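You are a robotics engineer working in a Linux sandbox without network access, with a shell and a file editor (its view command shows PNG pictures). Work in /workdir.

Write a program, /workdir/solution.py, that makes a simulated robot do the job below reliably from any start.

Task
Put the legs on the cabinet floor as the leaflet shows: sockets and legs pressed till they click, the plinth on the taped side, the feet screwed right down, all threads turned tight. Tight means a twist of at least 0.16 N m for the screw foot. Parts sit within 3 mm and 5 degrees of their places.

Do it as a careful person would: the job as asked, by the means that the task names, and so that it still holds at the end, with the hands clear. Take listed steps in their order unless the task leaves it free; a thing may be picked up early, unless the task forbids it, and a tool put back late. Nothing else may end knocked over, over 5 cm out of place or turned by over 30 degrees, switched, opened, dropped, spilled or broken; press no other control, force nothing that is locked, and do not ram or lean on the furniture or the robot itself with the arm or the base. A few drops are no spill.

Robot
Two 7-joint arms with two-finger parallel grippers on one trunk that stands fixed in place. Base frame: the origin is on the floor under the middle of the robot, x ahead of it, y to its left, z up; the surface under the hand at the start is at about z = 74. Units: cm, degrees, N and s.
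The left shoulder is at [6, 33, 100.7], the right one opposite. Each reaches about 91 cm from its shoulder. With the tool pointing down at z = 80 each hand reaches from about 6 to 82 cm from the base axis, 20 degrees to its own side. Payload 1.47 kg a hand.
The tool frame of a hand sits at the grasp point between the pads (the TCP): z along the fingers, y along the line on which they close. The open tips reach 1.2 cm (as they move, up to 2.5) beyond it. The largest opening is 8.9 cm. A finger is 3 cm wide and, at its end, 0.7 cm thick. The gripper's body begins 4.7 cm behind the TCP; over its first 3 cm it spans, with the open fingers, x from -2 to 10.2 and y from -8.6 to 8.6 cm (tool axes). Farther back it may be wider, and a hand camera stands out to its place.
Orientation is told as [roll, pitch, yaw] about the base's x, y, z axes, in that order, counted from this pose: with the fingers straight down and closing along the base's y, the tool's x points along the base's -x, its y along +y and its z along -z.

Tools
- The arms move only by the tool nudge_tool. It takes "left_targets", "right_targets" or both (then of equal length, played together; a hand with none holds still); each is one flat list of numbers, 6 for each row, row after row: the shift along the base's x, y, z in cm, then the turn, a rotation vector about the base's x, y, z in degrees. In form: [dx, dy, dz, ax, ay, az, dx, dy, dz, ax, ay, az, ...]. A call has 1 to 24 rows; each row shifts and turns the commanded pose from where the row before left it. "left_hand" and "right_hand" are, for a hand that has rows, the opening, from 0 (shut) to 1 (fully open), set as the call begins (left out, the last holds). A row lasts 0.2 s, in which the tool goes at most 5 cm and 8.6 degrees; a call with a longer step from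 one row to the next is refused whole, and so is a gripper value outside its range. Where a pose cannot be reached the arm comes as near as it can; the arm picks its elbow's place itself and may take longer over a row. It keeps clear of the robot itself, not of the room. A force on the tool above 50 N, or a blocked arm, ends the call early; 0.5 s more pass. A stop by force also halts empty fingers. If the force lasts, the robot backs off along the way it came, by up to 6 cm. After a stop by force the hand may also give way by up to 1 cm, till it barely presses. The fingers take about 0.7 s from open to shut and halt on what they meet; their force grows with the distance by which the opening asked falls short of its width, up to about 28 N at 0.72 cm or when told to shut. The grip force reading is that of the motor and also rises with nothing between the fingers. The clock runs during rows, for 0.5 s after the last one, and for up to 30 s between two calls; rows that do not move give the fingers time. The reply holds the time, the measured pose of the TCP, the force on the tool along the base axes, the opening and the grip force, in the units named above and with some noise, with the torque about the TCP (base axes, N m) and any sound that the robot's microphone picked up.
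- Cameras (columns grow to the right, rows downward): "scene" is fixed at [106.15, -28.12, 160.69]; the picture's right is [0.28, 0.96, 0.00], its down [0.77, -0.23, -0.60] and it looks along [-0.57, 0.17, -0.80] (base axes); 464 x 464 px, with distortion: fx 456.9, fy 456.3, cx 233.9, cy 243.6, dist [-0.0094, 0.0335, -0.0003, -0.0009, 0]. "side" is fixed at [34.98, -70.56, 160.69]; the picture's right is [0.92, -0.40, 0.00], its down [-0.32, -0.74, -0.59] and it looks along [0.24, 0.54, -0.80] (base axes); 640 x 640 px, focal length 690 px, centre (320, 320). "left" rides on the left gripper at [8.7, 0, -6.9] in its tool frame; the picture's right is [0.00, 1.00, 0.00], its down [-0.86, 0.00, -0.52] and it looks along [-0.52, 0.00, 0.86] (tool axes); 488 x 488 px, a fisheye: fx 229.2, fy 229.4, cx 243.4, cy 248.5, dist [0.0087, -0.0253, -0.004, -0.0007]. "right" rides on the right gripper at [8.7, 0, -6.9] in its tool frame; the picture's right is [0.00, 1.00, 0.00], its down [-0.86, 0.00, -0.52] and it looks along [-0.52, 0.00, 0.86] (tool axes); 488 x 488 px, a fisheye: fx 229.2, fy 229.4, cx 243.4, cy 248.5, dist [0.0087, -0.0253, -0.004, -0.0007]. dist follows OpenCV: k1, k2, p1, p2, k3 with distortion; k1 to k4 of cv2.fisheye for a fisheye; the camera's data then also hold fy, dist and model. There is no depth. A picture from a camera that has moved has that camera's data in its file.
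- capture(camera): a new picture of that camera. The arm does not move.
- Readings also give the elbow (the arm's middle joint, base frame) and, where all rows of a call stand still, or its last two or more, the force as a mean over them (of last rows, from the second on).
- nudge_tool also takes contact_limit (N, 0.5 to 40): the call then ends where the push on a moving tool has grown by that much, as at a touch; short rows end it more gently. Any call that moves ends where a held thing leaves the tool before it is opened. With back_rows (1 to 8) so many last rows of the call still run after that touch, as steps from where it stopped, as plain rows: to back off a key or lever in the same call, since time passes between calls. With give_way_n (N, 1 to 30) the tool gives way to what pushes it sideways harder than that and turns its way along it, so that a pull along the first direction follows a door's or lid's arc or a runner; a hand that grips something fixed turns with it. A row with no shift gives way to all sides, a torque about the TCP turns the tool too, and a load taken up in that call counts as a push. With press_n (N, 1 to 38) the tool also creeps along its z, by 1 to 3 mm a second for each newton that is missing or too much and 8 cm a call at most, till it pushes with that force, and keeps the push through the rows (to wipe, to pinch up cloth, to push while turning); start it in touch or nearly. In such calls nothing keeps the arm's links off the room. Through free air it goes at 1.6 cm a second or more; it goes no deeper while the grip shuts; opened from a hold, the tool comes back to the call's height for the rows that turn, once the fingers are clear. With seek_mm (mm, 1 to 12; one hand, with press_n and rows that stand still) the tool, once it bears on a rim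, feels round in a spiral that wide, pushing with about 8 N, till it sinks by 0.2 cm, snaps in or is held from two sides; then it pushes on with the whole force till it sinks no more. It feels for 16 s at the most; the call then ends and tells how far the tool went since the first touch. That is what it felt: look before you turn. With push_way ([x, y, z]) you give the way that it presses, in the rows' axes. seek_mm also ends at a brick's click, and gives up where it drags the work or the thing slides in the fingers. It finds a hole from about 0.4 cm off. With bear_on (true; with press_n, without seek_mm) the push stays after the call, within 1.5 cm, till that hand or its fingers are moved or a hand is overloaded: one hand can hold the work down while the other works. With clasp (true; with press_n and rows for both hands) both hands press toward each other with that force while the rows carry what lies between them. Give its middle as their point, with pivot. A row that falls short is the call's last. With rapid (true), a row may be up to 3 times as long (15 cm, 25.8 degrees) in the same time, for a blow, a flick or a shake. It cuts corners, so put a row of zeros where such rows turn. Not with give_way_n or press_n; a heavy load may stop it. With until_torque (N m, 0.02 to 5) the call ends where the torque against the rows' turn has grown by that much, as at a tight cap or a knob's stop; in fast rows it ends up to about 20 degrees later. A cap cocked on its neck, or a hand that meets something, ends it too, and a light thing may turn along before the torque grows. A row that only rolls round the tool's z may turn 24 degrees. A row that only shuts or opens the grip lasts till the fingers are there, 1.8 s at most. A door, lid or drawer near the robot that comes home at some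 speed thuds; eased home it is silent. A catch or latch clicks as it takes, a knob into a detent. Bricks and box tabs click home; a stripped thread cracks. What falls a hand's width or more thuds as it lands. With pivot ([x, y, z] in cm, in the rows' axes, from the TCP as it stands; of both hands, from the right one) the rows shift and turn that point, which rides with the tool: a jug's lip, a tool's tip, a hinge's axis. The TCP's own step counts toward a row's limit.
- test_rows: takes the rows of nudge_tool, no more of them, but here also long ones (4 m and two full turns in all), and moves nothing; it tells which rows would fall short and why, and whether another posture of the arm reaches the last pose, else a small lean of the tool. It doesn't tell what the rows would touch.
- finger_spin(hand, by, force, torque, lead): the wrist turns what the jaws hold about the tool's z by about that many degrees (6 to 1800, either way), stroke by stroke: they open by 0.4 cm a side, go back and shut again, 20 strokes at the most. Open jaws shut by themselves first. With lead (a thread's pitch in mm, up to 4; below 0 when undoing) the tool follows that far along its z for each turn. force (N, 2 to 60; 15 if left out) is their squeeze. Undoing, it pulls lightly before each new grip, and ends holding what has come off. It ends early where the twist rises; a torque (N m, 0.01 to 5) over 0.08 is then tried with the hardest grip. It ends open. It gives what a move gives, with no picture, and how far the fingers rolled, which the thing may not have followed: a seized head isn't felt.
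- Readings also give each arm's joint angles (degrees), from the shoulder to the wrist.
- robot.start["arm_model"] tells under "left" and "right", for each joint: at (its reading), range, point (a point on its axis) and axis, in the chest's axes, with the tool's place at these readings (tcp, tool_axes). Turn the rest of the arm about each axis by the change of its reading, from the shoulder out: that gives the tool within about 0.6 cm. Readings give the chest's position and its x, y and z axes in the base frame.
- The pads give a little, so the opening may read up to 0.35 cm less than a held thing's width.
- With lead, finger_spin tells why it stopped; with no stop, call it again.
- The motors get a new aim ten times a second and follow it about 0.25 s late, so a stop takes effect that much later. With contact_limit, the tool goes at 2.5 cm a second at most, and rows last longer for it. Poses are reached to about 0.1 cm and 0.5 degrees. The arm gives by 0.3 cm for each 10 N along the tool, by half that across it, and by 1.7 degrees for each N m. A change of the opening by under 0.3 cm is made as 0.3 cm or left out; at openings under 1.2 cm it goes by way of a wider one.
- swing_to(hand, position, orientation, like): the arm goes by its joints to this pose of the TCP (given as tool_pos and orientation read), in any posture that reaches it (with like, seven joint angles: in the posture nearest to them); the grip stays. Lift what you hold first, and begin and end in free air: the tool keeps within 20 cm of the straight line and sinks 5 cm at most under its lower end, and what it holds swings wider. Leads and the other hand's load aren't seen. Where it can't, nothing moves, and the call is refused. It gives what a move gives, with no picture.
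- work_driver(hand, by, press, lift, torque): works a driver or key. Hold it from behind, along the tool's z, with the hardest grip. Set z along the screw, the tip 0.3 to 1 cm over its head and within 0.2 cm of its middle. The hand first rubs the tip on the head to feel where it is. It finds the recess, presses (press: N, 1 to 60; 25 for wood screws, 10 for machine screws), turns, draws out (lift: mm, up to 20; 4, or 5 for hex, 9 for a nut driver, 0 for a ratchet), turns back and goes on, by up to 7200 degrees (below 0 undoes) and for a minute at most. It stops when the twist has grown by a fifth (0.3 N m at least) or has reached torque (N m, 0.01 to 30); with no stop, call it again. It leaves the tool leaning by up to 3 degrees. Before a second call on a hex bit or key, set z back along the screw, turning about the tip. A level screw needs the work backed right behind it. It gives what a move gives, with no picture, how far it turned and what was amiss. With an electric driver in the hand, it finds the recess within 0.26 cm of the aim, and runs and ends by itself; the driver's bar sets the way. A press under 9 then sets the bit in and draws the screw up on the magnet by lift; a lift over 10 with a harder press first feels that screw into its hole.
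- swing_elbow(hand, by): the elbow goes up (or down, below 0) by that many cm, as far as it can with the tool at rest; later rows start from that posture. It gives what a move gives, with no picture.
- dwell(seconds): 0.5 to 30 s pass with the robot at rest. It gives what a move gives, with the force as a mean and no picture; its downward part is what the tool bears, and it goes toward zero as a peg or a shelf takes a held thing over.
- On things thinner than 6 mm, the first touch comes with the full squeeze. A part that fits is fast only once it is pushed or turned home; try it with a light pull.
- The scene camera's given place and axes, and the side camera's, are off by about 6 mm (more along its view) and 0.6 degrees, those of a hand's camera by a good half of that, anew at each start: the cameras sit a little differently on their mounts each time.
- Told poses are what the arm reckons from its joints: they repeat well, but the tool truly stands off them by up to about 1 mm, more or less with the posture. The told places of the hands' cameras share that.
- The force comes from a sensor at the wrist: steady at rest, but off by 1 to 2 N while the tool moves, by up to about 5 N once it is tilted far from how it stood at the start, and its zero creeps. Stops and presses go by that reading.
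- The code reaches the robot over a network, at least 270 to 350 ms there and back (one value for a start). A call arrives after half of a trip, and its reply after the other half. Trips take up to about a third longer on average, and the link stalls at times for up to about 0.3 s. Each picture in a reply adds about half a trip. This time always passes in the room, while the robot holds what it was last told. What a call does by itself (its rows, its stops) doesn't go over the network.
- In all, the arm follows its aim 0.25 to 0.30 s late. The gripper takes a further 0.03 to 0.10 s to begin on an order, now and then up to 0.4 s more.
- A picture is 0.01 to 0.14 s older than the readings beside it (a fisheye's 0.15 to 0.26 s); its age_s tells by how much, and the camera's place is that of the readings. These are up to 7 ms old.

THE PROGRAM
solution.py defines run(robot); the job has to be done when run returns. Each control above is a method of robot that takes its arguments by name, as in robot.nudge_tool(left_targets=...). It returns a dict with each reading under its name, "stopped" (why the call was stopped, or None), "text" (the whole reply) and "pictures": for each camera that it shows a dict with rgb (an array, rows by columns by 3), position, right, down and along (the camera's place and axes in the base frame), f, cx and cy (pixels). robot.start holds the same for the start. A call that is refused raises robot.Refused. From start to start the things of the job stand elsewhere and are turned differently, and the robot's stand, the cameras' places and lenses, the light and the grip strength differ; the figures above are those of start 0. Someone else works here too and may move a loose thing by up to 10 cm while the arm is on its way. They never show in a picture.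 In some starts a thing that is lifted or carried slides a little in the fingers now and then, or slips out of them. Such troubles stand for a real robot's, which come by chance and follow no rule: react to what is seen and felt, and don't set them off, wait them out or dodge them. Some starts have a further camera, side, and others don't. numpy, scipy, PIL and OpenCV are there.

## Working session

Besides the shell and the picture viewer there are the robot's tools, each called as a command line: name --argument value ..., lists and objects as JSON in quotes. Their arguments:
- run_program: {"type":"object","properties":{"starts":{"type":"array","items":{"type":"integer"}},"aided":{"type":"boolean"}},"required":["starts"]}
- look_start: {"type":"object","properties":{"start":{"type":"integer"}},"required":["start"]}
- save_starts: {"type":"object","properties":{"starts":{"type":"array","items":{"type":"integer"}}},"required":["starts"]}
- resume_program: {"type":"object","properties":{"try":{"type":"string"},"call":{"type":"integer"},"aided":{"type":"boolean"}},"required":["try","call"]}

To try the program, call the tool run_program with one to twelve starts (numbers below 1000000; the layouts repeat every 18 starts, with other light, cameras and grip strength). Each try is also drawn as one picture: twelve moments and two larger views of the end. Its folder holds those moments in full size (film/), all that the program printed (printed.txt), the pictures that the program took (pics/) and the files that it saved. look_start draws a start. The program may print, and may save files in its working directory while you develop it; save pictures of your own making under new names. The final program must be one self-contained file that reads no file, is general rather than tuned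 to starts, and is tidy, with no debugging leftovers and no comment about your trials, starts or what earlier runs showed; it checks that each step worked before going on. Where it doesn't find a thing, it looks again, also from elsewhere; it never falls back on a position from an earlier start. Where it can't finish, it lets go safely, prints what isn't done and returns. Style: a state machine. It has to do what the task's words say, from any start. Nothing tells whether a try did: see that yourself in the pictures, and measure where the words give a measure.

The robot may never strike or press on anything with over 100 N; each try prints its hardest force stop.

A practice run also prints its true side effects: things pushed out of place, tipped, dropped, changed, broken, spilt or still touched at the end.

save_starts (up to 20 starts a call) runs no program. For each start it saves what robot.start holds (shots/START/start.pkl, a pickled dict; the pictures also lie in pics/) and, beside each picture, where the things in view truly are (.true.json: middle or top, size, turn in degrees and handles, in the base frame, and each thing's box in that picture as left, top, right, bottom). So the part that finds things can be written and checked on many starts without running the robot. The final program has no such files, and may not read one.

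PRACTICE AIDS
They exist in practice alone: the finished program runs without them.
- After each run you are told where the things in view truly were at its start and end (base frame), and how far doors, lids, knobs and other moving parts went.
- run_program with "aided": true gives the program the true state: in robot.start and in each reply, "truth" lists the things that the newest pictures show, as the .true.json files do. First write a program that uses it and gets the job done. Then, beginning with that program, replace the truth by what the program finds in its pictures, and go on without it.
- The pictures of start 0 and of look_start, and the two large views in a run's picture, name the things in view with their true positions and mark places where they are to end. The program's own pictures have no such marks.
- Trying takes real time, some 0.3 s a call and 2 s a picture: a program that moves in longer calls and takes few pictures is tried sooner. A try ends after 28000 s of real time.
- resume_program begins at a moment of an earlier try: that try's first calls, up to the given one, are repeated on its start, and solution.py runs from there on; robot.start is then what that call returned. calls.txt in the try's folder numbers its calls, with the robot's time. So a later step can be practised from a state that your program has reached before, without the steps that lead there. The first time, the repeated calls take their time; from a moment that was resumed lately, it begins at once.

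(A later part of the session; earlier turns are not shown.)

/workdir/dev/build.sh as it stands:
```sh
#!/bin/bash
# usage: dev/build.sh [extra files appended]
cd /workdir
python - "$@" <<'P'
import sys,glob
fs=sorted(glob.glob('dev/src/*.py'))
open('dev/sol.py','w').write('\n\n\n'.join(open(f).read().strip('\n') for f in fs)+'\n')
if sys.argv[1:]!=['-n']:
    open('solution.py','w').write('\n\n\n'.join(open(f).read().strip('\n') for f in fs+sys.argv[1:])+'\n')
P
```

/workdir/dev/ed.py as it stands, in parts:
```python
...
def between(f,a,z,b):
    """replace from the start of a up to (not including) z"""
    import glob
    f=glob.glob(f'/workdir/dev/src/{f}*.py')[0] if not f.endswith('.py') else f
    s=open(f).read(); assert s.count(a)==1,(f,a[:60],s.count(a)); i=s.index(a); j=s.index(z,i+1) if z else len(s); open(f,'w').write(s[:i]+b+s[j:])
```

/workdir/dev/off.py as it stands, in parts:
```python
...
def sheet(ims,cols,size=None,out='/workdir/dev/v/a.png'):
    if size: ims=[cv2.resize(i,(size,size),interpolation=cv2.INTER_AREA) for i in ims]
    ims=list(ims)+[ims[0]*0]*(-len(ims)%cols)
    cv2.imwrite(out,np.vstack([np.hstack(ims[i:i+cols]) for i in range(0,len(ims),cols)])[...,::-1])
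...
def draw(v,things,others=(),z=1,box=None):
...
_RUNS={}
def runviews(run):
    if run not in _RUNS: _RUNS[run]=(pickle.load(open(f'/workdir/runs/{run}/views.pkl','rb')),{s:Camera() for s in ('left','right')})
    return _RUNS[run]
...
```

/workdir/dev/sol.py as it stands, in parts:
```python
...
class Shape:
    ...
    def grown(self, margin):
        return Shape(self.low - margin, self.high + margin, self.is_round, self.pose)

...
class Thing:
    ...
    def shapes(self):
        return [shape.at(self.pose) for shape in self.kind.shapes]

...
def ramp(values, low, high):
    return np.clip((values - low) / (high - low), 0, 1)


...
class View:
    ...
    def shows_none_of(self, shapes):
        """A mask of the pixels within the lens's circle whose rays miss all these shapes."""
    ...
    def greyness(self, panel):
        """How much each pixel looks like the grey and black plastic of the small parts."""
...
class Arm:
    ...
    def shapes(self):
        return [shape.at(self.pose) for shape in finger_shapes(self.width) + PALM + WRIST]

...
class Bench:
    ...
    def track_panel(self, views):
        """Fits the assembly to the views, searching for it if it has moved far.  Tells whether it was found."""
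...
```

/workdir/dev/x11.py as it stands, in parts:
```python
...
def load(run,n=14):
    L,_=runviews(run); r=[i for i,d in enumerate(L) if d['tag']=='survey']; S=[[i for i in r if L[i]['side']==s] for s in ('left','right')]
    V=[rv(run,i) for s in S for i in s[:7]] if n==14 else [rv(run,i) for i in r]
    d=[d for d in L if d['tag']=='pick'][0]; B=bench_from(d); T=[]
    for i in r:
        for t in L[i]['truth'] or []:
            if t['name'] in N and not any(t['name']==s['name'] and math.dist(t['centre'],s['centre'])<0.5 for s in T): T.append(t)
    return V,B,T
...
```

View /workdir/dev/v/drop3.png

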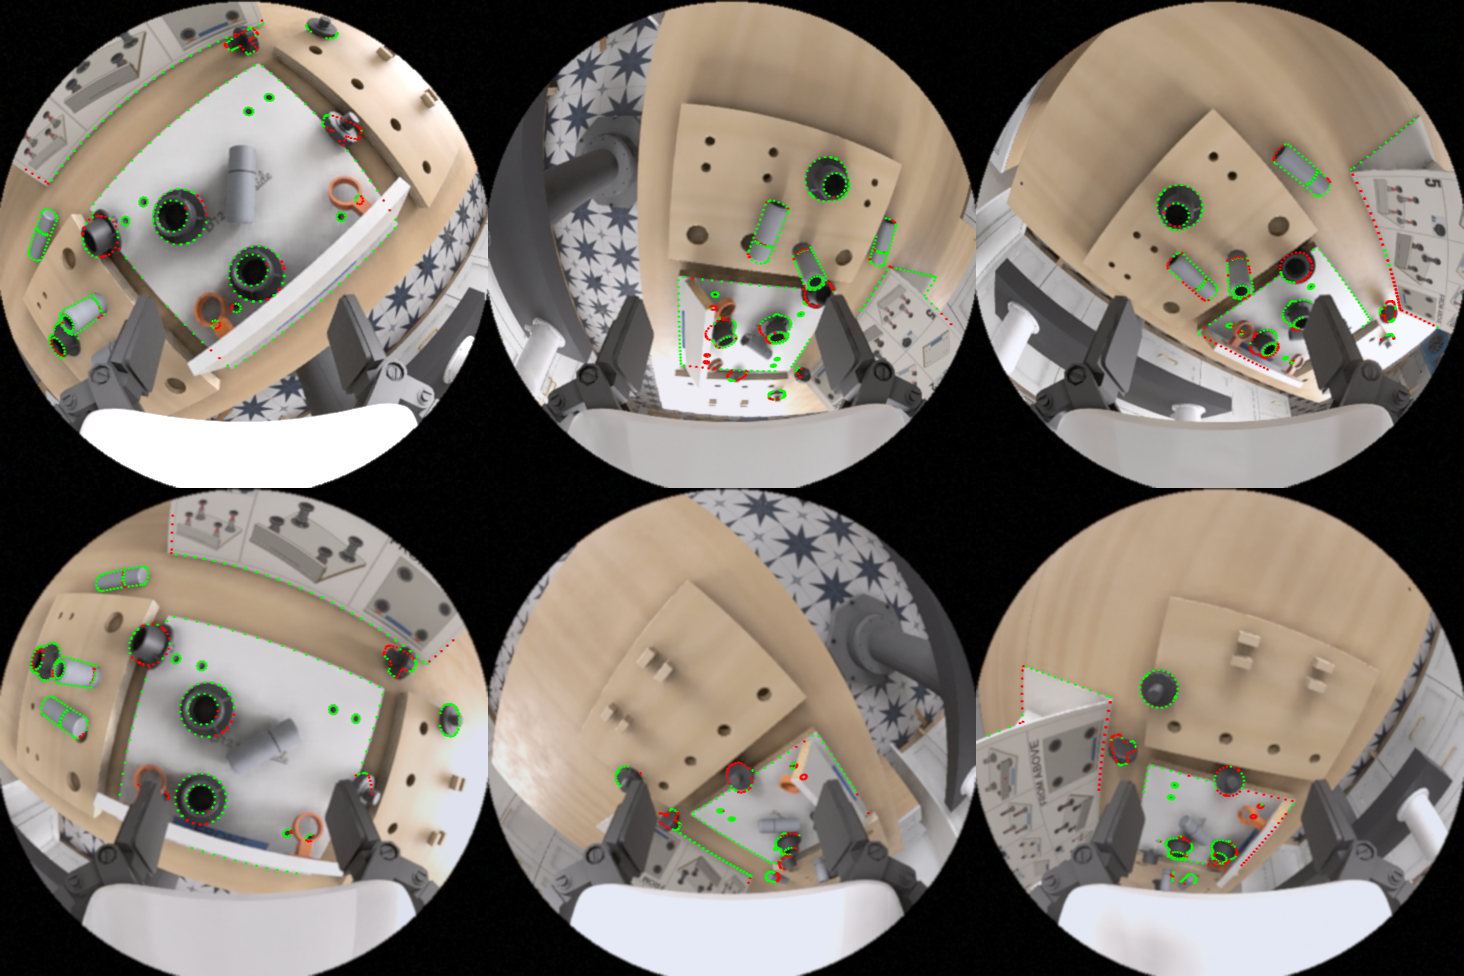

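```bash
cd /workdir/dev; cat ed.py; cat x6.py; cat > mkdrop.py <<'E'
"""cache the drop runs' survey views for quick loading"""
from x11 import *
for s in '0 3 6 9 13 16'.split():
    run='016_start'+s; L,_=runviews(run)
    r=[i for i,d in enumerate(L) if d['tag']=='survey']
    print(s,len(L),len(r),[L[i]['side'][0] for i in r])
    off._RUNS.clear()
E
python mkdrop.py; ls -la ../runs/016_start3 | head
```

```text
def sub(f,a,b):
    import glob
    f=glob.glob(f'/workdir/dev/src/{f}*.py')[0] if not f.endswith('.py') else f
    s=open(f).read(); assert s.count(a)==1,(f,a[:60],s.count(a)); open(f,'w').write(s.replace(a,b))
def between(f,a,z,b):
    """replace from the start of a up to (not including) z"""
    import glob
    f=glob.glob(f'/workdir/dev/src/{f}*.py')[0] if not f.endswith('.py') else f
    s=open(f).read(); assert s.count(a)==1,(f,a[:60],s.count(a)); i=s.index(a); j=s.index(z,i+1) if z else len(s); open(f,'w').write(s[:i]+b+s[j:])
"""re-run surveys of old runs offline: panel tracking, site checks"""
from off import *
import off,time
def bench_from(d):
    B=Bench(); T=[Thing(KINDS[n],p.copy()) for n,p in d['things']]; B.panel=T[0]
    for t in T[1:]:
        if t.kind is LEAFLET: B.leaflet=t
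        elif t.kind is BOARD: B.boards[B.boards.index(None)]=t
        else:
            s=[i for i in range(len(SEATS[t.kind])) if gap(B.seat(t.kind,i),t.pose)<0.05 and t.pose[2,3]-B.seat(t.kind,i)[2,3]<1.25]
            if s and B.leaflet is None: B.fitted[t.kind,s[0]]=t; B.home.add((t.kind,s[0]))
            else: B.loose.append(t)
    return B
def surveys(run):
    L,_=runviews(run); out=[]; i=0
    while i<len(L):
        if L[i]['tag']=='survey':
            j=i
            while j<len(L) and j<i+14 and L[j]['tag']=='survey': j+=1
            out.append(range(i,j)); i=j
        else: i+=1
    return out
if __name__=='__main__':
  for a in sys.argv[1:]:
    s,k=a.split(':'); run='011_start'+s; r=surveys(run)[int(k)]; V=[rv(run,i) for i in r]; B=bench_from(V[0].d); b=B.panel.pose; t=time.time()
    ok=B.track_panel(V); T=[x for v in V for x in v.d['truth'] if 'panel' in x['name']][-1]
    print(a,ok,'moved %.1f %.0f'%(gap(b,B.panel.pose),np.linalg.norm(turn_between(b,B.panel.pose))/DEG),'err',np.round(B.panel.pose[:2,3]-T['centre'][:2],1),'%.0f'%(wrap(yaw_of(B.panel.pose)-T['yaw']*DEG)/DEG),'%.0fs'%(time.time()-t),
      ' '.join('%s%d:%.2f/%.1f'%(k[0].name[0],k[1],*B.sighting(p,V)) for k,p in B.fitted.items()),'| open',' '.join('%s%d:%.2f/%.1f'%(k.name[0],i,*B.sighting(Thing(k,B.rest_on(k,i)),V)) for k in [B.due_kind()] for i in B.open_sites(k)),flush=True)
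    off._RUNS.clear()
0 50 22 ['r', 'r', 'r', 'r', 'r', 'r', 'r', 'r', 'r', 'r', 'r', 'l', 'l', 'l', 'l', 'l', 'l', 'l', 'l', 'l', 'l', 'l']
3 50 22 ['r', 'r', 'r', 'r', 'r', 'r', 'r', 'r', 'r', 'r', 'r', 'l', 'l', 'l', 'l', 'l', 'l', 'l', 'l', 'l', 'l', 'l']
6 50 22 ['r', 'r', 'r', 'r', 'r', 'r', 'r', 'r', 'r', 'r', 'r', 'l', 'l', 'l', 'l', 'l', 'l', 'l', 'l', 'l', 'l', 'l']
9 49 22 ['r', 'r', 'r', 'r', 'r', 'r', 'r', 'r', 'r', 'r', 'r', 'l', 'l', 'l', 'l', 'l', 'l', 'l', 'l', 'l', 'l', 'l']
13 50 22 ['r', 'r', 'r', 'r', 'r', 'r', 'r', 'r', 'r', 'r', 'r', 'l', 'l', 'l', 'l', 'l', 'l', 'l', 'l', 'l', 'l', 'l']
16 50 22 ['r', 'r', 'r', 'r', 'r', 'r', 'r', 'r', 'r', 'r', 'r', 'l', 'l', 'l', 'l', 'l', 'l', 'l', 'l', 'l', 'l', 'l']
total 36472
drwxr-xr-x  4 agent agent     4096 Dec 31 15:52 .
drwxr-xr-x 62 agent agent     4096 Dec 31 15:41 ..
-rw-r--r--  1 agent agent     7289 Jan  1  1970 calls.txt
drwxr-xr-x  2 agent agent     4096 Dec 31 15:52 film
-rw-r--r--  1 agent agent  1276648 Jan  1  1970 film.png
drwxr-xr-x  2 agent agent     4096 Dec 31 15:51 pics
-rw-r--r--  1 agent agent        0 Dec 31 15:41 printed.txt
-rw-r--r--  1 agent agent   102989 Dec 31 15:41 solution.py
-rw-r--r--  1 agent agent    39066 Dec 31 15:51 trace.txt
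```

```bash
cd /workdir/dev; python - <<'E'
from ed import *
between('30','    def greyness(self, panel):','    @cached_property\n    def whiteness','''    def greyness(self, panel):
        """How much each pixel looks like the grey and black plastic of the small parts.

        On the panel that is much darker than the white, or a little bluer, which shadows are not.
        """
        light, is_dim = self.channels["light"], ramp(self.channels["light"], 2.0, 1.6)
        on_panel = self.is_open & ~self.shows_none_of([panel.shapes[0].grown(0.3)])
        if on_panel.sum() > 200:
            shade, blue = light / np.median(light[on_panel]), np.median(self.warmth[on_panel]) - self.warmth
            on_white = np.maximum(ramp(shade, 0.5, 0.35), ramp(blue, 0.02, 0.05) * ramp(shade, 1.15, 1.0))
            is_dim = np.where(on_panel, on_white, is_dim)
        return ramp(self.warmth, 0.26, 0.14) * ramp(self.warmth, -0.5, -0.35) * is_dim

''')
E
./build.sh -n; cat > x12.py <<'E'
from x11 import *
ims=[]
for s,ks in (('3',(1,8)),('9',(1,7)),('0',(1,8)),('6',(0,9)),('13',(2,8)),('16',(0,8))):
    V,B,T=load('016_start'+s); B.track_panel(V)
    for k in ks:
        v=V[k]; g=v.greyness(B.panel)
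        ims.append(draw(v,[])); ims.append(np.dstack([np.clip(g*v.is_open,0,1)*255]*3).astype(np.uint8))
    off._RUNS.clear()
sheet(ims,6,300)
E
python x12.py
```

```text
(no output)
```

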